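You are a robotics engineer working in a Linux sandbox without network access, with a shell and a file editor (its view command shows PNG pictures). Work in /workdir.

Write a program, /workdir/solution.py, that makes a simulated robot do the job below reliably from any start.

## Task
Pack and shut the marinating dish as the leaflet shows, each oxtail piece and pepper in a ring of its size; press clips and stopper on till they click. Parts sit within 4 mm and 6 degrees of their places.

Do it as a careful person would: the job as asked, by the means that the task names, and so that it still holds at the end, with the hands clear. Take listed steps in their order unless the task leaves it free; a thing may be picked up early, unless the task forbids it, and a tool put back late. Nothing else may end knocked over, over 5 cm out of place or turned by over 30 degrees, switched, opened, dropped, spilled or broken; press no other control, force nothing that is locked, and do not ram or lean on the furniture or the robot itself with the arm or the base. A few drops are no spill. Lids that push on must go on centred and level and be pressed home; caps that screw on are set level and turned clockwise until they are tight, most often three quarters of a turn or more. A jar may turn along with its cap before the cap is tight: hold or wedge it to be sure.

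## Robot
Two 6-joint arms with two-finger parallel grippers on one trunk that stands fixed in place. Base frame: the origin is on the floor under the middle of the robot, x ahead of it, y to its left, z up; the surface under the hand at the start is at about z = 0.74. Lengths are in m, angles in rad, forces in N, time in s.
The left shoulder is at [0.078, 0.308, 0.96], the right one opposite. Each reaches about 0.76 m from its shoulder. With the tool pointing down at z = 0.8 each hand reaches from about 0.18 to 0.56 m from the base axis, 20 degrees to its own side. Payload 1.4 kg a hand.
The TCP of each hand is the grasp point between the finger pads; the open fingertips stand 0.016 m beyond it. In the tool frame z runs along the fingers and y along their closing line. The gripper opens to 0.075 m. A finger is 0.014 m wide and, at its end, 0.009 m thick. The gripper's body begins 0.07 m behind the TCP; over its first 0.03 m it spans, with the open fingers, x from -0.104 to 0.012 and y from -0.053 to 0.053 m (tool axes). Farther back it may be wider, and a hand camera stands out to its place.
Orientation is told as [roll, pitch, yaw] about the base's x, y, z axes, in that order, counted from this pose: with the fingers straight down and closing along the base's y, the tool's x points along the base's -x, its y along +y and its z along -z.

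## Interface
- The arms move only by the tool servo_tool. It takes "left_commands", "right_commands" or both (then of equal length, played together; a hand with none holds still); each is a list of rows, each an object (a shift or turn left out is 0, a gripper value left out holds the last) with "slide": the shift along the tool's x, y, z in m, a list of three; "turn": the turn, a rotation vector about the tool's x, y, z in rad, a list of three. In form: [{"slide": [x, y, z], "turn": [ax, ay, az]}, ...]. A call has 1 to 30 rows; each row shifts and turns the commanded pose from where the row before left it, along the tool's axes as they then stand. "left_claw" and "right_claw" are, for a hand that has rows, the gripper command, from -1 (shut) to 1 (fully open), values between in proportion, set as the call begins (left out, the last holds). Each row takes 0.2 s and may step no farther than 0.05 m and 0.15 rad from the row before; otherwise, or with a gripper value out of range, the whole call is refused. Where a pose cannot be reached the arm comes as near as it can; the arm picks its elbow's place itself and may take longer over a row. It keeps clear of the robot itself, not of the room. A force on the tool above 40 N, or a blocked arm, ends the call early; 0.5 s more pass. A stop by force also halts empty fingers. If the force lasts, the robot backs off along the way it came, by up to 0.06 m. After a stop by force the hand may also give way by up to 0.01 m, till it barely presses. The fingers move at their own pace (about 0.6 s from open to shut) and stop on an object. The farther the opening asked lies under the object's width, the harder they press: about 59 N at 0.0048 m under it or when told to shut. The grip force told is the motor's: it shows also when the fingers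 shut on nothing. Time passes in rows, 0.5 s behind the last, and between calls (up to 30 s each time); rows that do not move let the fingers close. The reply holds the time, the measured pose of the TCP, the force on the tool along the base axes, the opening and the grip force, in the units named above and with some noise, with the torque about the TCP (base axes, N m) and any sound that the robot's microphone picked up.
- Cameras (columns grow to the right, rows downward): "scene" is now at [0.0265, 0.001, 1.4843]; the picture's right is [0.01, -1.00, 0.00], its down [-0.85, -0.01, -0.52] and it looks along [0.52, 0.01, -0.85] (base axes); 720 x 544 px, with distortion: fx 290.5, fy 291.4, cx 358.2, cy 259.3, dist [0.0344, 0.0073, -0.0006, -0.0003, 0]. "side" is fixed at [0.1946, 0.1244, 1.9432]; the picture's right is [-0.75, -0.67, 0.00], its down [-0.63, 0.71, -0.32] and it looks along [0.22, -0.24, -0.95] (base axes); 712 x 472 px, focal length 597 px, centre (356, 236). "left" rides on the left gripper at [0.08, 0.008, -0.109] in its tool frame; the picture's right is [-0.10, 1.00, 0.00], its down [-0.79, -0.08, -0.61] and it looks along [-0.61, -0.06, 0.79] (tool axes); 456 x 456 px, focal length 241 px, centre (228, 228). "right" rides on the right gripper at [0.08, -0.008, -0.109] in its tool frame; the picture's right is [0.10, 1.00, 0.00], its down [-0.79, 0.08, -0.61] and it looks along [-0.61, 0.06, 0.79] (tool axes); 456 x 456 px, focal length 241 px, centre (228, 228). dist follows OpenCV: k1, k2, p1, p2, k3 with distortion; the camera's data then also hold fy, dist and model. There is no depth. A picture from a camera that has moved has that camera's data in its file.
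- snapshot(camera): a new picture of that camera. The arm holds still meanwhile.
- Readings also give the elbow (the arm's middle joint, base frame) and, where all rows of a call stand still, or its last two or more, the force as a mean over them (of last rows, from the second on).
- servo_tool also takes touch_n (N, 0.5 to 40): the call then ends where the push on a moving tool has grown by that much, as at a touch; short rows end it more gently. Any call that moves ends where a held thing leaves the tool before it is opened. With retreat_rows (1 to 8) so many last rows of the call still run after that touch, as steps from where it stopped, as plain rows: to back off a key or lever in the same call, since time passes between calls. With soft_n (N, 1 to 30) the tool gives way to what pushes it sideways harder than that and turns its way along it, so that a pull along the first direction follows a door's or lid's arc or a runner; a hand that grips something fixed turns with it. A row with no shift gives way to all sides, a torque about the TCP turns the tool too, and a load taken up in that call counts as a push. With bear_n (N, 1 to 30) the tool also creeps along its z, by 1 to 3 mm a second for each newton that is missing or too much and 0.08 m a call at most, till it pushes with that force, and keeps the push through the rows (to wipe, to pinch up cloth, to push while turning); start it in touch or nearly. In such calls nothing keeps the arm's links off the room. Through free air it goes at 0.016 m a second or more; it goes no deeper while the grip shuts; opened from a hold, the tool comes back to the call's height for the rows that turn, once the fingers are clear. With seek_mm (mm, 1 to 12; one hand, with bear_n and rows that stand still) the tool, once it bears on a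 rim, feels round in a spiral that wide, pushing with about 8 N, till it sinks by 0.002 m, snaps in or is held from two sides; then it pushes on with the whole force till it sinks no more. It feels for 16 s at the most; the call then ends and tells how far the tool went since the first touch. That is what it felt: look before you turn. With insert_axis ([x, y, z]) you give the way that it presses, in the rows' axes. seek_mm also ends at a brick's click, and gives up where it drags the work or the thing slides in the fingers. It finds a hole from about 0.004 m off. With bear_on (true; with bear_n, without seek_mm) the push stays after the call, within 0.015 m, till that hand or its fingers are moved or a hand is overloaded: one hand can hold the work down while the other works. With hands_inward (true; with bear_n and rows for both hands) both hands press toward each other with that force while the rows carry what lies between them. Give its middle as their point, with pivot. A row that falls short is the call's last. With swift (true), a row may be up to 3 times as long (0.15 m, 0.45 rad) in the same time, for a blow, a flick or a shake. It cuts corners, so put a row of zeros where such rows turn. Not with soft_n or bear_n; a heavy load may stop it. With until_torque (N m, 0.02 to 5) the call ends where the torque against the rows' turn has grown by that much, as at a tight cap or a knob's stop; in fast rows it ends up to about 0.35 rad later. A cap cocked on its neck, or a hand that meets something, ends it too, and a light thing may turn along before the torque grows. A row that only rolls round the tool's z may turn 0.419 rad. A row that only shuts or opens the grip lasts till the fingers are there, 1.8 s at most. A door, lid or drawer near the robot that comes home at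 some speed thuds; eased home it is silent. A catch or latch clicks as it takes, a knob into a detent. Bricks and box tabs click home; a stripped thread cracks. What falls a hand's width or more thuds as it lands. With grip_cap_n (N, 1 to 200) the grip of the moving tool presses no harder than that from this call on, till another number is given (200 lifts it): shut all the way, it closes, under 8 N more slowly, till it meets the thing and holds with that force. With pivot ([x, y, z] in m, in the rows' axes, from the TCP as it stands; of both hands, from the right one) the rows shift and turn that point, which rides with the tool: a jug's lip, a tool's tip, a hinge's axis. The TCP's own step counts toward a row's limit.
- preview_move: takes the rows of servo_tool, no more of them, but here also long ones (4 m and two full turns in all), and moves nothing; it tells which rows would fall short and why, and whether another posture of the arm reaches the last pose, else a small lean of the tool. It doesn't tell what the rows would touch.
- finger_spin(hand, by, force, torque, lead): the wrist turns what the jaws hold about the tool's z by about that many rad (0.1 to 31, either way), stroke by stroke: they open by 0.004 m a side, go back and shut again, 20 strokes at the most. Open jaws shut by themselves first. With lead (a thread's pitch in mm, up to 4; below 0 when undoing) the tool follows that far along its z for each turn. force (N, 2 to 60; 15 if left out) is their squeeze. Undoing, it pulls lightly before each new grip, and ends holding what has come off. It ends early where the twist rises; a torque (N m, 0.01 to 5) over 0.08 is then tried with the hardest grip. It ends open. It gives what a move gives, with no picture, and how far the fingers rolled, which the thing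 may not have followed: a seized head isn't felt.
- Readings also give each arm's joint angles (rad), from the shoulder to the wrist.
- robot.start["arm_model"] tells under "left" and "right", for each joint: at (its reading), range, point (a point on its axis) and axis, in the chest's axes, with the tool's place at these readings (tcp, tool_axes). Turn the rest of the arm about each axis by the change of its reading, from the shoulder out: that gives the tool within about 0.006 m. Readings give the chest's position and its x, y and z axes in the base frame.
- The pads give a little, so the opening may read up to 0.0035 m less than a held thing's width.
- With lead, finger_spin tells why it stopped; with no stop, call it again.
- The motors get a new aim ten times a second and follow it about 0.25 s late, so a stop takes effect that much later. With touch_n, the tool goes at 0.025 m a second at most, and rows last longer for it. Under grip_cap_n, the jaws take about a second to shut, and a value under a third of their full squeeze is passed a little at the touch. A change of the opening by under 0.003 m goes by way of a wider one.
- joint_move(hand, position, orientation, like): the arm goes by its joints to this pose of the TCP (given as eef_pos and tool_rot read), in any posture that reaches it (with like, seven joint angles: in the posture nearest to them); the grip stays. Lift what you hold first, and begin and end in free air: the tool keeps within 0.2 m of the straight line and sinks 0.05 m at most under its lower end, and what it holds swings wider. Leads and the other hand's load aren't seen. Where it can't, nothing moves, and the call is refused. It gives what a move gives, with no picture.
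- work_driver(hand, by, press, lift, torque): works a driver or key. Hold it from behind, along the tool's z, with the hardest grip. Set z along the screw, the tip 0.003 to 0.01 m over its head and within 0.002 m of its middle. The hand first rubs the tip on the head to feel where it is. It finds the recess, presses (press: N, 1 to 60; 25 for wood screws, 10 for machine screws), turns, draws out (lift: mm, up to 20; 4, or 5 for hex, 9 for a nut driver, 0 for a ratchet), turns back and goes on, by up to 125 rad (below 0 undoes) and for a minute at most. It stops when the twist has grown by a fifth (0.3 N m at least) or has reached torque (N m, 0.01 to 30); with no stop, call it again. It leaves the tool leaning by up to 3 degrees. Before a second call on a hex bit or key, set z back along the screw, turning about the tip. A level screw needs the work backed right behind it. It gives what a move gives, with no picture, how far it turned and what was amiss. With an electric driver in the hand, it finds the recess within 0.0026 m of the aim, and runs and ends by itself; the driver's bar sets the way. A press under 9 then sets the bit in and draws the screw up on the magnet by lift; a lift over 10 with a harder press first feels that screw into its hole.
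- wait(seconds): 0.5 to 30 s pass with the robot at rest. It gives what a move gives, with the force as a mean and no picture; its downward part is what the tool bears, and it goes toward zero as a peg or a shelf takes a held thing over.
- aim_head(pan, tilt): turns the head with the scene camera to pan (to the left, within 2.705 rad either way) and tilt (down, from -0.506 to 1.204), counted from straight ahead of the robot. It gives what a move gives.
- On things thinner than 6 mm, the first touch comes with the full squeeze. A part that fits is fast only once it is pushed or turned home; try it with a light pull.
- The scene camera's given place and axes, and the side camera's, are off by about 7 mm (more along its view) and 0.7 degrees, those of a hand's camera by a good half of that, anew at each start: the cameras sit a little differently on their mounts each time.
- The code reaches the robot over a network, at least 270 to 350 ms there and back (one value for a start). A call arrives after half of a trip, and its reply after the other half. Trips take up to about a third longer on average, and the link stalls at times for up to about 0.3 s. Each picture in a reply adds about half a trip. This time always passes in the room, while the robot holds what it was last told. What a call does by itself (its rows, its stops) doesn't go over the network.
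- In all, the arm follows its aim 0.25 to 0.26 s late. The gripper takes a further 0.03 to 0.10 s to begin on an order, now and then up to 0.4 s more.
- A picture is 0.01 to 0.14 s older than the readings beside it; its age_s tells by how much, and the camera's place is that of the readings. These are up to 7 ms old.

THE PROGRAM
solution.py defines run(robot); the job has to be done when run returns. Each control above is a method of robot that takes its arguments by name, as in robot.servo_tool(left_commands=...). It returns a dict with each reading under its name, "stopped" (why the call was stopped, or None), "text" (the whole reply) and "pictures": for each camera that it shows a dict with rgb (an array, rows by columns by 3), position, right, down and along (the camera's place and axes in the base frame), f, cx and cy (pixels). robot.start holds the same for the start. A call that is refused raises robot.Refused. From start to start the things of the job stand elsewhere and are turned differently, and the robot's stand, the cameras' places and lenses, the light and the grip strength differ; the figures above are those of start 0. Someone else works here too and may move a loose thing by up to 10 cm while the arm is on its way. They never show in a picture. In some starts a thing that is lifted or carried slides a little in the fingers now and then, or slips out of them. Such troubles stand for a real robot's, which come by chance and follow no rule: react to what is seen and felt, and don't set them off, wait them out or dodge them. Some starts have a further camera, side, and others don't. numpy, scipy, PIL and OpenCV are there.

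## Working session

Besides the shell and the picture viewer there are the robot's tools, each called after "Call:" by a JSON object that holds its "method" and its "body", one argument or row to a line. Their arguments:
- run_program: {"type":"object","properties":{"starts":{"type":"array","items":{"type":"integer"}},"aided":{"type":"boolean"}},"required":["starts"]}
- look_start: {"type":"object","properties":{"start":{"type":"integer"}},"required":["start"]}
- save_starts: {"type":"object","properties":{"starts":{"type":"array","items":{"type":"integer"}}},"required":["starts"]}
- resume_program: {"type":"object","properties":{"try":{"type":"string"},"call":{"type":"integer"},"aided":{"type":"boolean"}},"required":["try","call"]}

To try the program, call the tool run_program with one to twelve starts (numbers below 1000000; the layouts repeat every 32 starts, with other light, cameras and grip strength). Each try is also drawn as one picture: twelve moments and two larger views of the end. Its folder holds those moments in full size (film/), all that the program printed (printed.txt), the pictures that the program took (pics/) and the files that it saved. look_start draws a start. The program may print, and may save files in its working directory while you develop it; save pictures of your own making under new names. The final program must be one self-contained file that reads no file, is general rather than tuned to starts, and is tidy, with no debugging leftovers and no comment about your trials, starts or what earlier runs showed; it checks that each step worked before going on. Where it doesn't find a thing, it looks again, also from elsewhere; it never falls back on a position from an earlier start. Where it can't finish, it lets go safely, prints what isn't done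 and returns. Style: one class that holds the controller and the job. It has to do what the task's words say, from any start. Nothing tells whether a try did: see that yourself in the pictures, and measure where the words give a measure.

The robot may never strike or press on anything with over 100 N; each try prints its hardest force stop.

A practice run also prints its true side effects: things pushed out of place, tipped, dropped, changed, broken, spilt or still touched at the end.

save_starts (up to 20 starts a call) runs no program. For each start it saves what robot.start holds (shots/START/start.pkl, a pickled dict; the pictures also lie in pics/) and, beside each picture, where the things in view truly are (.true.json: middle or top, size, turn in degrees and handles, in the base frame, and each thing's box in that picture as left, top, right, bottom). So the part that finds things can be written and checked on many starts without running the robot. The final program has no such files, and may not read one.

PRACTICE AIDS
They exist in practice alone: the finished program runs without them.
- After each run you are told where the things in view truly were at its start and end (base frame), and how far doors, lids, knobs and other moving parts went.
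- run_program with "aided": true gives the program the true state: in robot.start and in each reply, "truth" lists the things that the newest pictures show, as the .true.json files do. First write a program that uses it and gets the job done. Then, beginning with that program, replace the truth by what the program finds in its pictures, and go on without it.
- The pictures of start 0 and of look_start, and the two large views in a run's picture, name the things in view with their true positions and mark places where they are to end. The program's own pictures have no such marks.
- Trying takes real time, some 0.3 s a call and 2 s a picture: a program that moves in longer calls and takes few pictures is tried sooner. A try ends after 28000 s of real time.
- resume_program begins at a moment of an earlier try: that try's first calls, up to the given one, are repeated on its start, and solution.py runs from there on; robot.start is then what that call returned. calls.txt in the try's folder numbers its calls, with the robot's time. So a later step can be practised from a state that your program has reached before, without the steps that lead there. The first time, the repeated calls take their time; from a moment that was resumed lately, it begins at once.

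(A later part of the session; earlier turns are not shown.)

```bash
cd /workdir/dev; cat src/c_robot.py
```

```text
# ---------------------------------------------------------------- the controller and the job

@dataclass(eq=False)
class Thing:
    kind: Kind
    pose: np.ndarray
    size: float = 0.0               # of its patch, as long as a hand's camera has not told its kind
    seat: "Site" = None             # where it is in the dish, once it is there
    tries: int = 0                  # how often it was put there

    def blocks(self):
        return [Block(self.pose @ shift(x * MM, y * MM, (low + high) / 2 * MM),
                      np.array([half_x, half_y, (high - low) / 2]) * MM, corner * MM)
                for x, y, half_x, half_y, low, high, corner in self.kind.bulk]

    def hull(self):
        """Points round its bulk, in its own frame."""
        solids = [box(*bulk[:6]) if bulk[6] == 0 else lathe((bulk[2], bulk[4]), (bulk[2], bulk[5]), stretch=bulk[3] / bulk[2])[::2]
                  for bulk in self.kind.bulk]
        if self.kind in (RACK, LID):
            solids += [np.linspace(solids[0][a], solids[0][b], 9) for a, b in ((0, 2), (2, 6), (6, 4), (4, 0))]
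        return np.vstack(solids)


@dataclass(eq=False)
class Site:
    """A place to put a thing: on a host that it moves with, or on the table."""
    host: Thing
    offset: np.ndarray
    depth: float = 0.0              # how far the thing sinks in, from where it could first touch
    final: bool = False

    def pose(self):
        return self.host.pose @ self.offset if self.host else self.offset


@dataclass
class Carry:
    cost: float
    thing: Thing = None
    site: Site = None
    hand: str = None
    grip: Grip = None
    facing: float = 0.0             # the hand's turn on the thing
    tilt: float = 0.0               # its lean, fingers forward
    spin: float = 0.0               # the thing's turn on the site
    slide: np.ndarray = None        # where the dish is first dragged to, by this thing

    def grasp(self, shut=False):
        return self.grip.tool(self.facing, self.tilt, shut)


@dataclass
class Arm:
    aim: np.ndarray                 # the commanded pose
    mount: np.ndarray               # the camera in the tool's frame, as given
    swing: float                    # the last reading of the first joint
    slack: float = 0.0              # where in its play that joint lies, from -1 to 1
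    errors: np.ndarray = field(default_factory=lambda: USUAL_ERRORS.copy())
    calibrated: bool = False
    parked: bool = False
    holds: Thing = None             # its pose stays the one that it was taken from
    in_hand: np.ndarray = None      # the held thing in the tool's frame
    as_taken: np.ndarray = None     # the same, before it could slide
    held_gap: float = 0.0


# An arm's errors: six joint offsets, a step of its base, a step of its camera, and the play of its first joint.
USUAL_ERRORS = np.r_[0, 0, 0, 0.02, np.zeros(14), 0.002]
ERROR_SPREAD = np.r_[0.012, 0.015, 0.015, 0.05, 0.04, 0.05, [0.012] * 3, 0.012, 0.015, 0.001, [0.006] * 3, [0.007] * 3, 0.001]
OPEN_TIPS = np.array([[6.8, -39, 13.5], [6.8, 39, 13.5]]) * MM
YAWS = np.arange(24) * 15 * DEG
TILTS = np.array([-30, -22, -15, -8, 0, 8, 16, 23, 30, 36, 42, 48, 54]) * DEG
SPINS = turn(2, YAWS)
EASY = 6.0          # a carry that costs more is weighed against two easier ones
PATIENCE = 14       # moves without progress before the job is given up
SLIDES = [(r * math.cos(a), r * math.sin(a), yaw * DEG) for r in (0.025, 0.042) for a in YAWS[::2] for yaw in (0, -10, 10)]
NUDGES = np.array([(0, 0), (0, 0), (1, 2), (-1, -2), (-1.5, 3.5), (1.5, -3.5)]) * MM     # tried in turn round a seat
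TRUNK_ROOM = np.array([(-100, -10, 8, 25), (-90, 0, 3, 50)]) * MM    # its outline is known to about a centimetre
HOVER = 0.045
CLEAR = 0.001       # a thing is let go this far over its ground: in touch, it would be pushed aside
STICTION = 0.0015   # by how much the first joint trails its command
TREMOR = np.array([0.006, 0.016, -0.014, 0.015, 0.012, 0.008])      # of the six joints, at its start
FADING = np.r_[np.linspace(1, 0.2, 10) * (-1) ** np.arange(10), 0]


class Setback(Exception):
    """A move did not go as planned; the step starts over with a fresh look. Things named after the message are lost."""


def camera_of(picture):
    pose = shift(*picture["position"])
    u, _, v = np.linalg.svd(np.c_[picture["right"], picture["down"], picture["along"]])
    pose[:3, :3] = u @ v
    return pose


def adjoint(pose):
    """Turns a small step in the axes of pose into the same step in the axes that pose is given in."""
    axes, (x, y, z) = pose[:3, :3], pose[:3, 3]
    return np.block([[axes, np.array([[0, -z, y], [z, 0, -x], [-y, x, 0]]) @ axes], [np.zeros((3, 3)), axes]])


class DishPacker:
    def __init__(self, robot):
        self.robot = robot
        self.state = dict(robot.start)
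        self.arms = {}
        for hand in SIDE:
            read = self.reading(hand)
            mount = np.linalg.solve(read, camera_of(robot.start["pictures"][hand]))
            self.arms[hand] = Arm(read, mount, inverse(hand, read)[0])
        self.things = []
        self.leaflets = []
        self.flanks = []
        self.heard = ""                 # since the last part was led to its catch
        self.latched = 0                # how many parts have clicked and not popped off again
        self.shunned = []               # (hand, pose) where a move went wrong
        self.food_checked = False
        self.slid = np.eye(4)           # the dish's pose, counted from where it stood

    # ------------------------------------------------------------ where the hands truly are

    def call(self, name, **arguments):
        reply = getattr(self.robot, name)(**arguments)
        self.state.update(reply)
        heard = str(reply.get("heard", ""))
        self.heard, self.latched = self.heard + heard, self.latched + heard.count("snap") - heard.count("pop")
        for hand, arm in self.arms.items():
            swing = inverse(hand, self.reading(hand))[0]
            if abs(swing - arm.swing) > 0.0003:
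                arm.slack, arm.swing = np.clip(arm.slack - (swing - arm.swing) / USUAL_ERRORS[18], -1, 1), swing
        return reply

    def reading(self, hand):
        roll, pitch, yaw = self.state[hand + "_tool_rot"]
        return upright(*self.state[hand + "_eef_pos"], yaw) @ turn(1, pitch) @ turn(0, roll) @ DOWN

    def gap(self, hand):
        return self.state[hand + "_finger_gap"]

    @staticmethod
    def base(hand, errors):
        return shift(*SHOULDER[hand]) @ step(errors[6:12]) @ shift(*-SHOULDER[hand])

    def true_tool(self, hand, q, slack, errors):
        return self.base(hand, errors) @ forward(hand, q + errors[:6] + np.eye(6)[0] * slack * errors[18])

    def tool(self, hand):
        arm = self.arms[hand]
        return self.true_tool(hand, inverse(hand, self.reading(hand)), arm.slack, arm.errors)

    def joints(self, hand, poses):
        """The joint readings at which the tool truly has these poses."""
        arm = self.arms[hand]
        q = inverse(hand, np.linalg.inv(self.base(hand, arm.errors)) @ poses)
        return q - arm.errors[:6] - np.eye(6)[0] * arm.slack * arm.errors[18]

    def strain(self, hand, poses, spare=1.0):
        """A cost that grows toward the joints' limits and is infinite where the poses are out of reach."""
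        q = self.joints(hand, poses)
        room = np.minimum(q - LOWEST, HIGHEST - q).min(-1) - 0.07 * spare
        bend = q[..., 2] + min(self.arms[hand].errors[2], 0) - CRANK
        stretch = np.exp(-np.maximum(bend - 0.35, 0) / 0.2) + 50 * np.maximum(0.35 - bend, 0)
        return np.where((room < 0) | (bend < 0.05 + 0.2 * spare), np.inf, np.exp(-np.abs(room) / 0.1) + stretch)

    def room(self, hand, poses, gap, without=(), load=None, enough=0.05):
        """How far the gripper at these poses, with the points of its load, keeps from everything else."""
        own = GRIPPER + GRIPPER_OPENS * gap
        points = spread_over(poses, own if load is None else np.vstack([own, load]))
        blocks = self.leaflets + self.flanks + [b for thing in self.things if thing not in without for b in thing.blocks()]
        least = clearance(points, blocks, enough)
        near = poses[:, 0, 3] < 0.36
        if near.any():
            x, y, z = np.moveaxis(spread_over(forward(hand, self.joints(hand, poses[near]).T), own), -1, 0)
            post = np.hypot(x - SHOULDER[hand][0], y - SHOULDER[hand][1]) - 0.072
            trunk = np.minimum(post, np.maximum.reduce([x - 0.16, z - 0.855, np.abs(y) - 0.44])).min(1)
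            least[near] = np.minimum(least[near], np.interp(trunk, *TRUNK_ROOM))
        return least

    # ------------------------------------------------------------ moving

    def drive(self, hand, aims, rest=1, gap=None, **options):
        """Command these poses, one a row, then rest; False if the move was cut short."""
        arm = self.arms[hand]
        twists = [between(a, b) for a, b in zip([arm.aim] + aims, aims)]
        rows = [{"slide": t[:3].tolist(), "turn": t[3:].tolist()} for t in twists] + [{}] * rest
        if gap is not None:
            options[hand + "_claw"] = float(np.clip(2 * gap / WIDEST - 1, -1, 1))
        for first in range(0, len(rows), 30):
            reply = self.call("servo_tool", **{hand + "_commands": rows[first:first + 30]}, **options)
            if reply["stopped"] or "out of reach" in reply["text"] or "would meet" in reply["text"]:
                arm.aim = self.reading(hand)
                return False
        arm.aim = aims[-1] if aims else arm.aim
        return True

    def lag(self, hand):
        return inverse(hand, self.arms[hand].aim) - inverse(hand, self.reading(hand))

    def glide(self, hand, poses, pace=0.035, end_lag=None, **options):
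        """Lead the tool through these poses, starting and ending gently; pace is the longest row."""
        arm = self.arms[hand]
        now = inverse(hand, self.reading(hand))
        path = np.vstack([now, self.joints(hand, np.array(poses))])
        lag = self.lag(hand)
        swing = path[-1, 0] - now[0]
        if abs(swing) > 0.0008 and end_lag is None:
            lag[0] = math.copysign(max(STICTION, lag[0] * np.sign(swing)), swing)
        change = 0 if end_lag is None else end_lag - lag
        marks = [forward(hand, q) for q in path]
        hops = np.array([between(a, b) for a, b in zip(marks, marks[1:])])
        rows = np.maximum(np.linalg.norm(hops[:, :3], axis=1) / pace, np.linalg.norm(hops[:, 3:], axis=1) / 0.125)
        rows = np.r_[0, np.cumsum(rows + 1e-6)]
        count = math.ceil(rows[-1] + 1.5 * min(rows[-1], 1.5) + np.abs(change).sum() / 0.05)
        speed = np.minimum(np.minimum(np.arange(count), np.arange(count)[::-1]) * 0.35 + 0.3, 1)
        share = np.cumsum(speed) / speed.sum()
        aims = [np.array([np.interp(s * rows[-1], rows, column) for column in path.T]) + lag + change * s
                for s in share]
        arm.parked = False
        return self.drive(hand, [forward(hand, q) for q in aims], **options)

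    def straight(self, hand, goal, pace=0.02, **options):
        start = self.tool(hand)
        twist = between(start, goal)
        count = int(np.linalg.norm(twist[:3]) / 0.01) + 1
        return self.glide(hand, [start @ step(twist * (k + 1) / count) for k in range(count)], pace, **options)

    def lower(self, hand, goal, heights, **options):
        """Sink slowly to these heights over the goal; each stage takes out the miss of the one before."""
        for height in heights:
            if not self.straight(hand, shift(z=height) @ goal, 0.007, **options):
                raise Setback("the " + hand + " hand met something on its way down")
        return self.height(hand, goal)

    def height(self, hand, goal):
        return self.tool(hand)[2, 3] - goal[2, 3]

    def tremble(self, hand, goal, lag):
        """Aim at a goal close by with a tremor that dies away: it frees the joints from their friction."""
        aim = self.joints(hand, goal) + lag
        self.drive(hand, [forward(hand, aim + TREMOR * share) for share in FADING], 0)
        self.arms[hand].slack = 0.0

    def home_in(self, hand, goal, lag, close=0.0008):
        """Bring the tool to a goal close by as exactly as can be; return the lag that the joints have there."""
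        lags, self.arms[hand].slack = [], 0.0
        while not lags or len(lags) < 4 and apart(self.tool(hand), goal) > close:
            self.tremble(hand, goal, np.mean(lags, 0) if lags else lag)
            lags.append(self.lag(hand))
        return np.mean(lags, 0)

    def touch_down(self, hand, goal, start=0.011):
        """Sink in small steps from that far over the goal till the held thing rests; ease off, and return that height."""
        if self.height(hand, goal) > start + 0.008:
            self.lower(hand, goal, (start + 0.002,))
        lag = self.home_in(hand, shift(z=start) @ goal, self.lag(hand), 0.0014)
        for height in np.arange(start - 0.0035, -0.014, -0.0035):
            self.tremble(hand, shift(z=height) @ goal, lag)
            if self.height(hand, goal) > height + 0.0018:
                break
        height = self.height(hand, goal)
        self.home_in(hand, shift(z=height + CLEAR) @ goal, lag)
        return height

    def lead(self, hand, aims):
        """Move the joints' aims evenly to the first of these, and on through the others."""
        start = inverse(hand, self.arms[hand].aim)
        aims = np.vstack([np.linspace(start, aims[0], 3 + int(np.abs(aims[0] - start).sum() / 0.07))[1:-1], aims])
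        self.drive(hand, [forward(hand, aim) for aim in aims], 2)

    def push(self, hand, goal, lag, force, sway=0.0):
        """Bear down on what the tool has met over the goal, while a sideways force goes once round; then let up."""
        q, forces = self.joints(hand, shift(z=self.height(hand, goal)) @ goal), [(0, 0, -force)]
        if sway:
            forces = [(sway * math.cos(a), sway * math.sin(a), -force) for a in np.arange(13) * 36 * DEG] + forces
        self.lead(hand, q + lag + np.array(forces) @ give(hand, q).T)
        self.glide(hand, [self.tool(hand)], end_lag=lag)
        return self.height(hand, goal)

    def travel(self, hand, goal, gap=None):
        """Go to the goal through free air, in an arc about the shoulder that keeps a load level."""
        arm = self.arms[hand]

        def polar(pose):
            x, y, _ = pose[:3, 3] - SHOULDER[hand]
            yaw, pitch, roll = Rotation.from_matrix((pose @ DOWN)[:3, :3]).as_euler("ZYX")
            return np.array([math.atan2(y, x), math.hypot(x, y), pose[2, 3], wrap(yaw - math.atan2(y, x)), pitch, roll])

        def poses_through(keys):
            keys = np.vstack([np.linspace(a, b, 2 + int(np.abs((b - a) * (25, 70, 70, 9, 9, 9)).max()))[1:]
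                              for a, b in zip(keys, keys[1:])])
            poses = turn(2, keys[:, 0] + keys[:, 3]) @ turn(1, keys[:, 4]) @ turn(0, keys[:, 5]) @ DOWN
            poses[:, :2, 3] = SHOULDER[hand][:2] + keys[:, 1:2] * np.c_[np.cos(keys[:, 0]), np.sin(keys[:, 0])]
            poses[:, 2, 3] = keys[:, 2]
            return poses

        def raised(key, height, radius):
            top = np.r_[key[0], np.clip(key[1], 0.3, radius), max(key[2], height), key[3:]]
            return [key, key + (top - key) * (0, 0.15, 0.6, 0, 0, 0), top]

        if np.linalg.norm(between(arm.aim, self.reading(hand))[:3]) > 0.016:      # the command was lost track of
            arm.aim = self.reading(hand)
        first, last = polar(self.tool(hand)), polar(goal)
        load = apply(arm.in_hand, arm.holds.hull()) if arm.holds else None
        width = max(self.gap(hand), gap or 0)
        routes = [[first, last]] + [raised(first, height, radius) + raised(last, height, radius)[::-1]
                                    for radius in (0.7, 0.5, 0.44, 0.38, 0.32) for height in (0.86, 0.89, 0.93)]
        ends = self.room(hand, np.array([self.tool(hand), goal]), width, [arm.holds], load)
        best, most, hardest = None, -np.inf, self.strain(hand, np.array([self.tool(hand), goal]), 0.0).max() + 3
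        for keys in routes:
            poses = poses_through(keys)
            if (self.strain(hand, poses[1:-1], 0.0) < hardest).all():
                away = [np.linalg.norm(poses[:, :3, 3] - end[:3, 3], axis=1) for end in (self.tool(hand), goal)]
                wanted = np.minimum(np.minimum(ends[0] + 0.15 * away[0], ends[1] + 0.15 * away[1]) - 0.003, 0.024)
                spare = (self.room(hand, poses, width, [arm.holds], load) - wanted).min()
                if spare > most:
                    best, most = poses, spare
                if spare > 0:
                    break
        if best is None or most < -0.012:
            raise Setback("no free way for the " + hand + " hand")
        if not self.glide(hand, best, 0.03 if arm.holds else 0.042, end_lag=0, gap=gap):
            raise Setback("the " + hand + " hand was stopped on its way")

    def park(self, hand):
        if not self.arms[hand].parked:
            self.travel(hand, upright(*SHOULDER[hand], -SIDE[hand] * 95 * DEG) @ shift(0.3) @ DOWN)
            self.arms[hand].parked = True

    # ------------------------------------------------------------ looking with a hand

    def look(self, hand):
        arm = self.arms[hand]
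        picture = self.call("snapshot", camera=hand)["pictures"][hand]
        view = View(picture, None)
        view.joints, view.slack = inverse(hand, camera_of(picture) @ np.linalg.inv(arm.mount)), arm.slack
        view.tool = self.true_tool(hand, view.joints, view.slack, arm.errors)
        view.camera = view.tool @ arm.mount @ step(arm.errors[12:18])
        for side in (1, -1):
            finger = apply(view.tool, (FINGER + (0, self.gap(hand) / 2, 0)) * (1, side, 1))
            view.hide(finger[:8])
            view.hide(finger[4:])
        view.hidden[285:] = 1
        return view

    def viewpoints(self, hand, points, margin=0.03):
        """Tool poses from which the camera sees these points, and a cost for each."""
        arm = self.arms[hand]
        middle = points.mean(0)
        mount = arm.mount @ step(arm.errors[12:18])
        x, y, _ = middle - SHOULDER[hand]
        yaw, tilt, roll, distance = (a.ravel() for a in np.meshgrid(
            np.arange(-105, 106, 15) * DEG, np.arange(-25, 36, 12) * DEG, np.array([-18, 0, 18]) * DEG,
            [0.17, 0.21, 0.25, 0.30, 0.36]))
        poses = turn(2, math.atan2(y, x) + yaw) @ turn(1, -tilt) @ turn(0, roll) @ DOWN
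        ray = mount[:3, :3] @ (0, -0.44, 0.9)
        poses[:, :3, 3] = middle - (poses[:, :3, :3] @ (mount[:3, 3] + ray * distance[:, None])[..., None])[..., 0]
        cameras = poses @ mount
        local = (points - cameras[:, None, :3, 3]) @ cameras[:, :3, :3]
        right, down = local[..., 0] / local[..., 2], local[..., 1] / local[..., 2]
        in_view = ((np.abs(right) < 0.88) & (down > -0.88) & (down < -0.17) & (local[..., 2] > 0)).mean(1)
        slant = np.arccos(np.clip((cameras[:, 2, 3] - middle[2]) / distance, -1, 1))
        steep = 20 * DEG if np.ptp(points, axis=0).max() < 0.1 else 40 * DEG
        cost = 4 * (1 - in_view) + (slant / steep) ** 2 + distance / 0.12 + self.strain(hand, poses)
        keep = np.argsort(cost)[:min(500, np.isfinite(cost).sum())]
        if len(keep):
            load = apply(arm.in_hand, arm.holds.hull()) if arm.holds else None
            keep = keep[self.room(hand, poses[keep], WIDEST, [arm.holds], load) > margin]
        if not len(keep):
            raise Setback("no place to look from")
        return poses[keep], cost[keep]

    def go_and_look(self, hand, points, unlike=(), margin=0.03, near=None):
        """Take a picture of these points, from a posture unlike those of the given views and near the given pose."""
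        poses, cost = self.viewpoints(hand, points, margin)
        q = self.joints(hand, poses)
        cost = cost + (0.3 if near is None else 1.0) * np.abs(q - self.joints(hand, self.tool(hand) if near is None else near)).max(1)
        for view in unlike:
            cost = cost + 4 * np.exp(-np.linalg.norm((q - view.joints) * (2, 1, 1, 1.5, 2, 1), axis=1) ** 2 / 1.2)
        self.travel(hand, poses[cost.argmin()], None if self.arms[hand].holds else WIDEST)
        return self.look(hand)

    # ------------------------------------------------------------ learning an arm's errors

    def learn(self, hand, landmark, sights, tips):
        """Solve for the arm's errors from its sights of the landmark and of the fingertips."""
        arm = self.arms[hand]

        def misses(x):
            mount = arm.mount @ step(x[12:18])
            out = [(x[:19] - USUAL_ERRORS) / ERROR_SPREAD, x[19:] / (0.002, 0.002, 0.0005, 0.001, 0.001, 0.01)]
            for q, slack, seen, whiten in sights:
                out.append(whiten @ between(self.true_tool(hand, q, slack, x) @ mount @ seen, landmark @ step(x[19:])))
            if tips is not None:
                local = apply(np.linalg.inv(mount), OPEN_TIPS)
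                out.append((local[:, :2] / local[:, 2:] - tips).ravel() / 0.003)
            return np.concatenate(out)

        x = least_squares(misses, np.r_[arm.errors, np.zeros(6)], x_scale=0.01, loss="soft_l1", f_scale=2.5,
                          ftol=1e-4, max_nfev=12).x
        arm.errors = x[:19]
        return landmark @ step(x[19:])

    def rack_from_head(self):
        view, rack = self.survey(), self.one(RACK)
        guess = search(RACK, view, rack.pose, 0.03, np.arange(-6, 7, 2) * DEG, 0.002)
        return fit(RACK, view, guess, [0.01, 0.01, 1e-4, 1e-4, 1e-4, 0.1], (3, 2, 2)).pose

    def calibrate(self, hand):
        """Look at the rack in several postures and at the fingertips, to learn where hand and camera truly are."""
        arm, before, rack = self.arms[hand], self.rack_from_head(), self.one(RACK)
        landmark, looks = rack.pose if rack.seat else before, self.guise(rack, alone=True)
        arm.errors, pose = USUAL_ERRORS.copy(), landmark
        views, sights, tips = [], [], None
        while len(sights) < 6:
            if len(views) - len(sights) >= 4:
                raise Setback("the " + hand + " camera cannot make out the rack")
            view = self.go_and_look(hand, apply(pose, box(0, 0, 105, 65, PLATE, PLATE)), views, 0.03 if len(sights) > 1 else 0.045)
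            views.append(view)
            guess = search(self.guise(rack), view, pose, 0.05, np.arange(-12, 13, 3) * DEG, 0.005)
            spread = [0.02, 0.02, 0.02, 0.07, 0.07, 0.1]
            guess = fit(self.guise(rack), view, guess, spread, (12, 10, 8, 5, 3)).pose
            sight = fit(looks, view, guess, spread, (5, 3, 2, 2))
            if sight.holes < 8 or sight.support < 0.45:
                continue
            seen = np.linalg.solve(view.camera, sight.pose)
            wobble = adjoint(np.linalg.inv(seen)) * np.repeat([0.4 * MM, 0.12 * DEG], 3)
            spread = np.linalg.inv(sight.weight + np.eye(6)) + wobble @ wobble.T
            sights.append((view.joints, view.slack, seen, np.linalg.cholesky(np.linalg.inv(spread)).T))
            if len(sights) >= 5 and (pixels := fingertips([v.rgb for v in views])) is not None:
                tips = (pixels - view.centre) / view.focal
            pose = self.learn(hand, landmark, sights, tips)
        moved = between(before, self.rack_from_head())
        if np.linalg.norm(moved[:2]) > 0.004 or abs(moved[5]) > 2 * DEG:
            arm.errors = USUAL_ERRORS.copy()
            raise Setback("the rack was moved while the " + hand + " hand looked at it")
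        arm.calibrated = True
```

```bash
cd /workdir/dev; cat src/d_survey.py; cat wrap.py pdev.py pat.py
```

```text
    # ------------------------------------------------------------ knowing where things are

    def all(self, *kinds):
        return [thing for thing in self.things if thing.kind in kinds]

    def loose(self, *kinds):
        return [thing for thing in self.all(*kinds) if not thing.seat]

    def one(self, kind):
        if not self.all(kind):
            raise Setback("the " + kind.name + " is not to be seen")
        return self.all(kind)[0]

    def stand(self, thing, pose):
        """Note a thing's new pose; what is seated on it goes along."""
        for other in self.things:
            if other.seat and other.seat.host is thing:
                self.stand(other, pose @ np.linalg.solve(thing.pose, other.pose))
        thing.pose = upright(*pose[:3, 3], heading(pose))

    def update(self, thing, pose):
        """Note a thing's new place on its level; what it is seated on goes along too."""
        pose = upright(*pose[:2, 3], thing.pose[2, 3], heading(pose))
        if thing.seat:
            self.update(thing.seat.host, pose @ np.linalg.solve(thing.pose, thing.seat.host.pose))
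        else:
            self.stand(thing, pose)

    def grounds(self, kind):
        """What a thing of this kind may stand on, highest first: (pose, half length, half width)."""
        out = [(lid.pose @ shift(z=LID_TOP * MM), 0.125, 0.082) for lid in self.all(LID) if kind not in (LID, RACK, TRAY)]
        for dish in self.all(DISH):
            if kind in (LID, RACK):
                out.append((dish.pose @ shift(z=(RIM - 4) * MM), 0.125, 0.082))
            elif kind is not TRAY:
                out.append((dish.pose @ shift(z=(FLOOR + PLATE) * MM), 0.121, 0.078))
        return out + [(tray.pose @ shift(z=0.004), 0.115, 0.072) for tray in self.all(TRAY) if kind is not TRAY]

    def spot(self, view, kinds):
        """The things of these kinds that the picture shows, best first; those that are known stay as they are."""
        kind, height = kinds[-1], kinds[-1].patch[1] * MM
        dish = self.all(DISH)
        found = []
        for unlike, size, pose in patches(kind, view, TABLE):
            if kinds == OXTAIL:
                unlike = min(unlike, max(0.3, unlike - 0.35))
            pixel = view.pixels(pose[:3, 3] + (0, 0, height))
            if unlike > 0.6 or not -0.8 < pose[1, 3] < 0.58:
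                continue
            same = [thing for thing in self.all(*kinds)
                    if np.linalg.norm((view.on_level(pixel, thing.pose[2, 3] + height) - thing.pose[:3, 3])[:2]) < 0.024]
            for ground, half_x, half_y in self.grounds(kind):
                point = view.on_level(pixel, ground[2, 3] + height) - (0, 0, height)
                if (np.abs(apply(np.linalg.inv(ground), point)[:2]) < (half_x, half_y)).all():
                    pose = upright(*point, heading(pose))
                    if kind is RACK and self.in_dish(pose) and abs(math.sin(heading(pose) - heading(ground))) < 0.15:
                        pose = dish[0].pose @ shift(z=FLOOR * MM)
                    break
            far = max(0.0, apart(pose, dish[0].pose) - 0.45) if dish else 0.0
            found.append((0.0, same[0]) if same else (unlike + 3 * far, Thing(kind, pose, size)))
        return [thing for _, thing in sorted(found, key=lambda entry: entry[0]) if not thing.seat]

    def restock(self, view, kinds, everywhere=True):
        """Bring the list of loose things of these kinds up to date; the head's picture shows nearly all of the table."""
        wanted = sum(COUNT[kind] for kind in kinds) - len(self.all(*kinds)) + len(self.loose(*kinds))
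        if wanted:
            old, seen = self.loose(*kinds), self.spot(view, kinds)
            kept = list(dict.fromkeys(seen + old if everywhere else old + seen))[:wanted]
            self.things = [thing for thing in self.things if thing not in old] + kept
            for thing in kept:
                if thing not in old and thing.kind in (LID, TRAY):
                    turns = np.arange(0, 180, 3) if thing.kind is LID else np.arange(-9, 10, 3)
                    guess = search(thing.kind, view, thing.pose, 0.009, turns * DEG, 0.003)
                    thing.pose = fit(thing.kind, view, guess, [0.01, 0.01, 1e-4, 1e-4, 1e-4, 0.1], (3, 2)).pose
            self.rank_oxtail()

    def rank_oxtail(self):
        """Of the pieces whose size no hand has seen from close by, the smallest are taken for the small ones."""
        small = COUNT[SMALL] - sum(not thing.size for thing in self.all(SMALL))
        for rank, thing in enumerate(sorted((t for t in self.all(*OXTAIL) if t.size), key=lambda t: t.size)):
            thing.kind = SMALL if rank < small else LARGE

    def find_dish(self, view):
        clear = view.hidden.copy()
        for thing in self.loose(LID, TRAY):
            if thing.pose[2, 3] < TABLE + 0.03:
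                view.hide(apply(thing.pose, thing.hull()))
        known = self.all(DISH)
        if known:
            guess = search(DISH, view, known[0].pose, 0.16, np.arange(-40, 41, 5) * DEG, 0.008)
        else:
            guess = search(DISH, view, upright(0.42, -0.1, TABLE), 0.32, np.arange(0, 180, 7.5) * DEG, 0.012)
        guess = search(DISH, view, guess, 0.012, np.arange(-6, 7, 2) * DEG, 0.002)
        sight = fit(DISH, view, guess, [0.01, 0.01, 1e-4, 1e-4, 1e-4, 0.1], (3, 2))
        view.hidden = clear
        if sight.support < 0.5:
            return
        if not known:
            self.things.append(Thing(DISH, sight.pose))
        elif apart(sight.pose, known[0].pose) > 0.014 or abs(wrap(heading(sight.pose) - heading(known[0].pose))) > 4 * DEG:
            self.update(known[0], sight.pose)

    def hide_leaflets(self, view):
        for block in self.leaflets:
            face = apply(block.pose, [(-0.05, y, z) for y in (-0.215, 0.215) for z in (-0.15, 0.15)])
            if view.local(face)[:, 2].min() > 0.02:
                view.hide(face)

    def survey(self):
        """Park both arms and see with the head's camera where everything is."""
        for hand in SIDE:
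            self.park(hand)
        picture = self.call("snapshot", camera="scene")["pictures"]["scene"]
        view = View(picture, camera_of(picture))
        self.leaflets = self.leaflets or [Block(shift(*foot) @ turn(1, 31 * DEG) @ shift(0.05, 0, 0.15), np.array([0.05, 0.21, 0.15]))
                                          for foot in leaflet_feet(view)]
        self.hide_leaflets(view)
        first = not self.all(DISH)
        if not first:
            self.find_dish(view)
        for kind in (TRAY, RACK, LID):
            self.restock(view, (kind,))
        if first:
            self.find_dish(view)
        for kinds in ((PEPPER,), OXTAIL, (CLIP,), (STOPPER,)):
            self.restock(view, kinds)
        if self.things:
            span = np.vstack([apply(thing.pose, thing.hull()) for thing in self.things])[:, 1]
            self.flanks = [Block(shift(0.6, y, TABLE), np.array([0.42, 0.3, 0.11]))
                           for y in (max(span.max(), 0.3) + 0.42, min(span.min(), -0.5) - 0.42)]
        return view

    def scan(self, kinds):
        """Go over the table with the hands' cameras till all things of these kinds are found."""
        def missing():
            return len(self.all(*kinds)) < sum(COUNT[kind] for kind in kinds)

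        if missing():
            self.survey()
        for x, y in ((x, y) for x in (0.19, 0.4, 0.6) for y in (-0.28, -0.08, -0.48, 0.12, 0.32)):
            hand = "right" if y < 0 else "left"
            if missing() and self.arms[hand].calibrated:
                self.park(OTHER[hand])
                try:
                    view = self.go_and_look(hand, box(x / MM, y / MM, 60, 110, TABLE / MM, TABLE / MM))
                except Setback:
                    continue
                self.hide_leaflets(view)
                self.restock(view, kinds, everywhere=False)

    def in_dish(self, pose):
        return any((np.abs(between(dish.pose, pose)[:2]) < (0.125, 0.082)).all() for dish in self.all(DISH))

    def covered(self):
        return any(self.in_dish(lid.pose) or any(arm.holds is lid for arm in self.arms.values()) for lid in self.all(LID))

    def seen_by_food(self, thing):
        return thing.kind is DISH and self.covered() and any(food.seat for food in self.all(*FOOD))

    def guise(self, thing, alone=False):
        """How the thing looks now: behind glass the rack is known by its rings, and parts that are joined are seen as one."""
        parts = [(thing, thing.kind.layers)]
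        for rack in self.all(RACK):
            if rack.seat and thing.kind in (RACK, DISH) and not alone:
                parts = [(rack, [RING_WALLS]), (self.one(DISH), DISH.layers)]
            elif thing is rack and self.in_dish(rack.pose) and rack.pose[2, 3] < TABLE + 0.04:
                parts = [(rack, [RING_WALLS])]
        if self.seen_by_food(thing):
            parts = [(thing, DISH.layers)] + [(food, [(colour, 0.2 * least, solids) for colour, least, solids in food.kind.layers])
                                              for food in self.all(*FOOD) if food.seat]
        if thing.kind is LID and thing.seat:
            parts += [(part, part.kind.layers) for part in self.all(DISH) + self.all(CLIP) if part.seat or part.kind is DISH]
        layers, holes = {}, None
        for part, shown in parts:
            place = np.linalg.solve(thing.pose, part.pose)
            for colour, least, solids in shown:
                layers.setdefault((colour, least if colour != "glass" else 0.05), []).extend(apply(place, s) for s in solids)
            holes = holes if part.kind.holes is None else apply(place, part.kind.holes)
        return replace(thing.kind, layers=[(*key, solids) for key, solids in layers.items()], holes=holes)

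    def unobstructed(self, view, thing):
        """The picture without the pixels where other things are in front of this one."""
        view = copy.copy(view)
        view.hidden = view.hidden.copy()
        for arm in self.arms.values():
            if arm.holds not in (None, thing) and arm.holds.kind is not LID:
                view.hide(apply(view.tool @ arm.in_hand, arm.holds.hull()))
        for food in self.all(*FOOD) if thing.kind in (RACK, DISH) and not self.seen_by_food(thing) else ():
            if food.seat:
                view.hide(apply(food.pose, food.hull()))
        return view

    def locate(self, view, thing, span=0.024, free=False):
        """The thing's pose in a hand's picture, or None if it is not within about that span of where it should be."""
        kind, looks, view = thing.kind, self.guise(thing), self.unobstructed(view, thing)
        if kind in FLAT:
            spread = [0.01, 0.01, 0.012, 0.1, 0.1, 0.1] if free else [0.01, 0.01, 0.002, 0.01, 0.01, span * 4]
        else:
            spread = [0.01, 0.01, 0.001, 0.005, 0.005, 0.3 if kind.swing else 1e-4]
        yaws = np.linspace(-1, 1, 7 if kind.swing else 1) * kind.swing * (min(span / 0.024, 1) if kind in FLAT else 1)
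        guesses = [search(looks, view, thing.pose, span, YAWS if kind in OXTAIL else yaws, min(0.003, span / 3))]
        if kind in OXTAIL:
            guesses = [search(looks, view, guesses[0] @ turn(2, yaw), 0.008, yaws[1::2], 0.002) for yaw in YAWS[::2]]
        reaches = (3, 2, 2) if span < 0.005 else (6, 5, 3, 2, 2) if kind in FLAT else (5, 3, 2)
        sights = [fit(looks, view, guess, spread, reaches) for guess in guesses]
        sight = max(sights, key=lambda s: s.contrast + 0.02 * (not thing.size) * math.cos(heading(s.pose) - heading(thing.pose)))
        blur = np.sqrt(np.diag(np.linalg.inv(sight.weight + np.diag(np.power(spread, -2.0))))[:2]).max()
        least_seen, most_blur = (0.08, 0.003) if kind in FLAT else (0.5, 0.002)
        return sight.pose if (sight.support > 0.45 or sight.holes > 9) and sight.seen > least_seen and blur < most_blur else None

    def look_closely(self, view, thing, span=0.024):
        """Bring a loose thing's pose up to date from a hand's picture, and tell the size of oxtail by its curry."""
        for _, size, pose in patches(LARGE, view, thing.pose[2, 3]) if thing.size and thing.kind in OXTAIL else ():
            whole = view.shows(view.pixels(apply(pose, lathe((size / 2 / MM + 5, 32))))).all()
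            if thing.size and whole and size > 0.025 and apart(pose, thing.pose) < 0.028:
                thing.kind, thing.pose, thing.size = LARGE if size > 0.041 else SMALL, pose, 0.0
                self.rank_oxtail()
        pose = self.locate(view, thing, span)
        if pose is not None:
            self.update(thing, pose)
        return pose
import pickle as _pk, time as _tm
np.set_printoptions(precision=3,suppress=True,linewidth=170)
KINDS={'clip':CLIP,'dish':DISH,'rack':RACK,'lid':LID,'pepper':PEPPER,'small':SMALL,'large':LARGE,'stopper':STOPPER}
def kindof(t): return next((v for k,v in KINDS.items() if k in t['name']),None)
def tpose(t): return upright(*t['centre'][:2],t['foot_top_z'][0],t['yaw']*DEG)
def mmdeg(x): return np.r_[x[:3]/MM,x[3:6]/DEG].round(1)
class Logged:
    def __init__(s,robot):
        s.r=robot;s.start=robot.start;s.Refused=robot.Refused;s.log=[('start',{},dict(robot.start))];s.truth=robot.start.get('truth');s.notes=[]
    def __getattr__(s,name):
        def f(**kw):
            r=getattr(s.r,name)(**kw);s.log.append((name,kw,dict(r,pictures={n:dict(p,rgb=cv2.imencode('.jpg',p['rgb'],[cv2.IMWRITE_JPEG_QUALITY,97,cv2.IMWRITE_JPEG_SAMPLING_FACTOR,cv2.IMWRITE_JPEG_SAMPLING_FACTOR_444])[1]) for n,p in r.get('pictures',{}).items()})))
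            if r.get('truth') and r.get('pictures'): s.truth=r['truth']
            return r
        return f
    def save(s): _pk.dump(s.log,open('log.pkl','wb'))
import io as _io, base64 as _b64, os as _os
def _globals():
    ks=[DISH,RACK,LID,TRAY,PEPPER,SMALL,LARGE,CLIP,STOPPER];G={k.name:k for k in ks}
    for i,st in enumerate(_STEPS0):
        for j,o in enumerate(st[2]): G[f'seat{i}_{j}']=o
    for c in (Thing,Site,Arm,Block): G[c.__name__]=c
    return G
_STEPS0=list(STEPS)
def dump_state(s):
    ids={id(v):k for k,v in _globals().items()}
    def enc(o,memo):
        if id(o) in ids: return ('G',ids[id(o)])
        if isinstance(o,(Thing,Site,Arm,Block)):
            if id(o) in memo: return ('R',memo[id(o)])
            memo[id(o)]=n=len(memo);return ('O',type(o).__name__,n,{k:enc(v,memo) for k,v in vars(o).items()})
        if isinstance(o,(list,tuple)): return ('L' if isinstance(o,list) else 'T',[enc(v,memo) for v in o])
        if isinstance(o,dict): return ('D',{k:enc(v,memo) for k,v in o.items()})
        return ('A',o.tolist()) if isinstance(o,np.ndarray) else ('V',o.item() if isinstance(o,np.generic) else o)
    return _pk.dumps(enc({k:v for k,v in vars(s).items() if k not in ('robot','state','f')},{}))
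def load_state(s,b):
    G=_globals();memo={}
    def dec(o):
        t=o[0]
        if t=='G': return G[o[1]]
        if t=='R': return memo[o[1]]
        if t=='O':
            x=memo[o[2]]=object.__new__(G[o[1]]);vars(x).update({k:dec(v) for k,v in o[3].items()});return x
        if t in 'LT': return (list if t=='L' else tuple)(dec(v) for v in o[1])
        if t=='D': return {k:dec(v) for k,v in o[1].items()}
        return np.array(o[1]) if t=='A' else o[1]
    vars(s).update(dec(_pk.loads(b)))
RESUME=None
def tp(t):
    P=tpose(t);return P@turn(2,math.pi/2) if kindof(t) in (CLIP,LARGE,SMALL) else P
_fit=fit;_last=[None];_all=[]
def fit(*a,**k):
    _last[0]=_fit(*a,**k);_all.append(_last[0]);return _last[0]
def f1(x): return '['+' '.join('%.1f'%v for v in np.ravel(x))+']'
class Dev(DishPacker):
    def note(s,*a):
        s.f.write(f"{len(s.robot.log)-1} {s.state['time_s']:.0f}s "+' '.join(map(str,a))+'\n');s.f.flush()
    def true(s,kind,pose):
        c=[t for t in s.robot.truth or [] if kindof(t) is kind or (kind in OXTAIL and kindof(t) in OXTAIL)]
        t=min(c,key=lambda t:apart(tp(t),pose)) if c else None
        return t if t and apart(tp(t),pose)<.08 else None
    def err(s,kind,pose):
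        t=s.true(kind,pose)
        if not t: return ''
        return 'err'+f1(np.r_[(pose[:3,3]-tp(t)[:3,3])/MM,wrap(heading(pose)-heading(tp(t)),2*math.pi if kind in OXTAIL else math.pi)/DEG])+(' WRONGSIZE' if kindof(t) is not kind else '')
    def rel(s,c):
        TP=s.held(c.hand) if s.arms[c.hand].holds else c.thing.pose
        t=s.true(c.thing.kind,TP);h=c.site.host and s.true(c.site.host.kind,c.site.host.pose)
        if not(t and h): return ''
        H=tp(h);H=H@turn(2,math.pi*round(wrap(heading(c.site.host.pose)-heading(H))/math.pi))
        e=between(H@c.site.offset@turn(2,c.spin),tp(t));y=wrap(heading(tp(t))-heading(H@c.site.offset@turn(2,c.spin)),math.pi)
        P=np.linalg.solve(H@c.site.offset@turn(2,c.spin),tp(t))
        return 'TRUE'+f1(np.r_[P[:3,3]/MM,y/DEG])+f" tilt {t['tilt']}"+(' EST'+f1(np.linalg.solve(c.site.pose()@turn(2,c.spin),TP)[:3,3]/MM))
    def call(s,name,**k):
        r=super().call(name,**k)
        if r.get('heard') or r.get('stopped') or 'out of reach' in r['text'] or 'would meet' in r['text']: s.note('  !!',r.get('heard',''),r.get('stopped') or '',*[l[:200] for l in r['text'].split('\n') if 'reach' in l or 'would meet' in l])
        return r
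    def look(s,h):
        v=super().look(h);s.robot.log[-1][1].update(camera_pose=v.camera,tool=v.tool,hidden=np.packbits(v.hidden),tag='',items=[]);v.items=s.robot.log[-1][1]['items'];return v
    def sg(s):
        g=_last[0];return f'sup {g.support:.2f} c{g.contrast:.2f} seen {g.seen:.2f} h{g.holes}'
    def locate(s,view,thing,*a,**k):
        _all.clear();p=super().locate(view,thing,*a,**k);_last[0]=next((g for g in _all if g.pose is p),None) or max(_all,key=lambda g:g.contrast);q=_last[0].pose
        if hasattr(view,'items'): view.items.append((thing.kind.name,q))
        s.note('   locate',thing.kind.name,'NONE' if p is None else '',s.sg(),'moved',f1(mmdeg(between(thing.pose,q))),s.err(thing.kind,q));return p
    def check_hold(s,h,view,**k):
        arm=s.arms[h];b=arm.in_hand.copy();super().check_hold(h,view,**k);q=view.tool@arm.in_hand;view.items.append((arm.holds.kind.name,q))
        s.note('   hold',s.sg(),'gap %.1f'%(s.gap(h)/MM),'moved',f1(mmdeg(between(b,arm.in_hand))),s.err(arm.holds.kind,q))
    def calibrate(s,h):
        super().calibrate(h);s.note('calibrated',h,f1(s.arms[h].errors[:6]/DEG),f1(mmdeg(s.arms[h].errors[6:12])),f1(mmdeg(s.arms[h].errors[12:18])))
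    def survey(s):
        v=super().survey();s.note('survey',len(s.things),' '.join(f'{t.kind.name[:4]}{s.err(t.kind,t.pose)[3:]}' for t in s.things if not t.seat and t.kind is not TRAY));return v
    def plan(s,*a):
        t=_tm.process_time();c=super().plan(*a);g=c.grip
        s.note('PLAN',c.thing.kind.name,f1(c.thing.pose[:3,3]/MM),c.hand,'seat' if c.site.final else 'REST',f1(c.site.pose()[:3,3]/MM),f'cost {c.cost:.1f} w{g.width} face {c.facing/DEG:.0f} tilt {c.tilt/DEG:.0f} spin {c.spin/DEG:.0f}',f'skew {g.skew/DEG:.0f} roll {g.roll/DEG:.0f}' if g.plain else '','SLIDE'+f1(mmdeg(between(s.one(DISH).pose,c.slide))) if c.slide is not None else '','cpu %.1f'%(_tm.process_time()-t));return c
    def st(s,h): return f"F{f1(s.state[h+'_contact_force'])} M{f1(np.array(s.state[h+'_torque'][:2])*10)} lag{f1((s.arms[h].aim[:3,3]-s.reading(h)[:3,3])/MM)}"
    def lower(s,h,goal,heights,**k):
        m=super().lower(h,goal,heights,**k);s.note('  lower',f1(np.array(heights)/MM),'at',f1((s.tool(h)-goal)[:3,3]/MM),s.st(h));return m
    def push(s,h,goal,lag,*a,**k):
        r=super().push(h,goal,lag,*a,**k);s.note('  push',a,'at',f1((s.tool(h)-goal)[:3,3]/MM),f1(mmdeg(between(goal,s.tool(h)))[3:]),s.st(h));return r
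    def touch_down(s,h,goal,*a):
        n=len(s.robot.log);r=super().touch_down(h,goal,*a);s.note('  touch',len(s.robot.log)-n,'h %.1f'%(r/MM),'at',f1((s.tool(h)-goal)[:3,3]/MM),s.st(h));return r
    def home_in(s,h,goal,*a):
        n=len(s.robot.log);r=super().home_in(h,goal,*a);s.note('   home',len(s.robot.log)-n,'at',f1((s.tool(h)-goal)[:3,3]/MM),s.st(h));return r
    def lead(s,h,aims):
        super().lead(h,aims)
        if len(aims)==1: s.note('  lead',f1(s.tool(h)[:3,3]/MM),s.st(h))
    def grasp(s,c):
        r=super().grasp(c);s.note(' take',r,'gap %.1f'%(s.gap(c.hand)/MM));return r
    def take_aim(s,c,*a,**k):
        g=super().take_aim(c,*a,**k);s.note('  aim: tool off',f1(mmdeg(between(g,s.tool(c.hand)))),'world',f1((s.tool(c.hand)-g)[:3,3]/MM),s.rel(c));return g
    def sits(s,kind,miss,l):
        r=super().sits(kind,miss,l);s.note('  sits',kind.name,r,f1(mmdeg(miss)));return r
    def advance(s):
        _os.makedirs('states',exist_ok=True);open(f'states/{len(s.robot.log)-1}.pkl','wb').write(dump_state(s));return super().advance()
    def press(s,h,t,tool):
        s.note(' PRESS',t.kind.name,s.latched);return super().press(h,t,tool)
    def sidestep(s,h,g,w):
        r=super().sidestep(h,g,w);s.note('  SIDESTEP',f1((r-g)[:3,3]/MM));return r
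    def attempt(s,*moves):
        def wrapped(m):
            def f():
                try: return m()
                except Setback: raise
                except Exception:
                    import traceback;s.note('EXCEPTION',traceback.format_exc()[-900:]);raise
            return f
        return super().attempt(*map(wrapped,moves))
    def correct(s,c,t):
        s.note(' CORRECT',c.thing.kind.name,s.rel(c));return super().correct(c,t)
    def confirm(s,c,t):
        try: super().confirm(c,t)
        finally: s.note(' CONFIRM',c.thing.kind.name,bool(c.thing.seat),s.rel(c))
_init=Setback.__init__
def run(robot):
    r=Logged(robot)
    if RESUME:
        r.start=dict(r.start,pictures={h:dict(position=[0,0,0],right=[1,0,0],down=[0,1,0],along=[0,0,1]) for h in SIDE});r.log+=[('pad',{},{})]*RESUME[0]
        for k,v in RESUME[2].items(): r.start.setdefault(k,v)
    s=Dev(r);s.f=open('notes.txt','w')
    if RESUME: load_state(s,_b64.b64decode(RESUME[1]))
    def init(e,*a): _init(e,*a);s.note('SETBACK',a[0])
    Setback.__init__=init
    try: s.probe() if hasattr(s,'probe') else s.run()
    finally:
        r.log[0]=('start',{},dict(r.log[0][2],pictures={n:dict(p,rgb=cv2.imencode('.jpg',p['rgb'])[1]) for n,p in r.log[0][2]['pictures'].items() if 'rgb' in p}))
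        r.save();s.note('END')
PATIENCE=6
```

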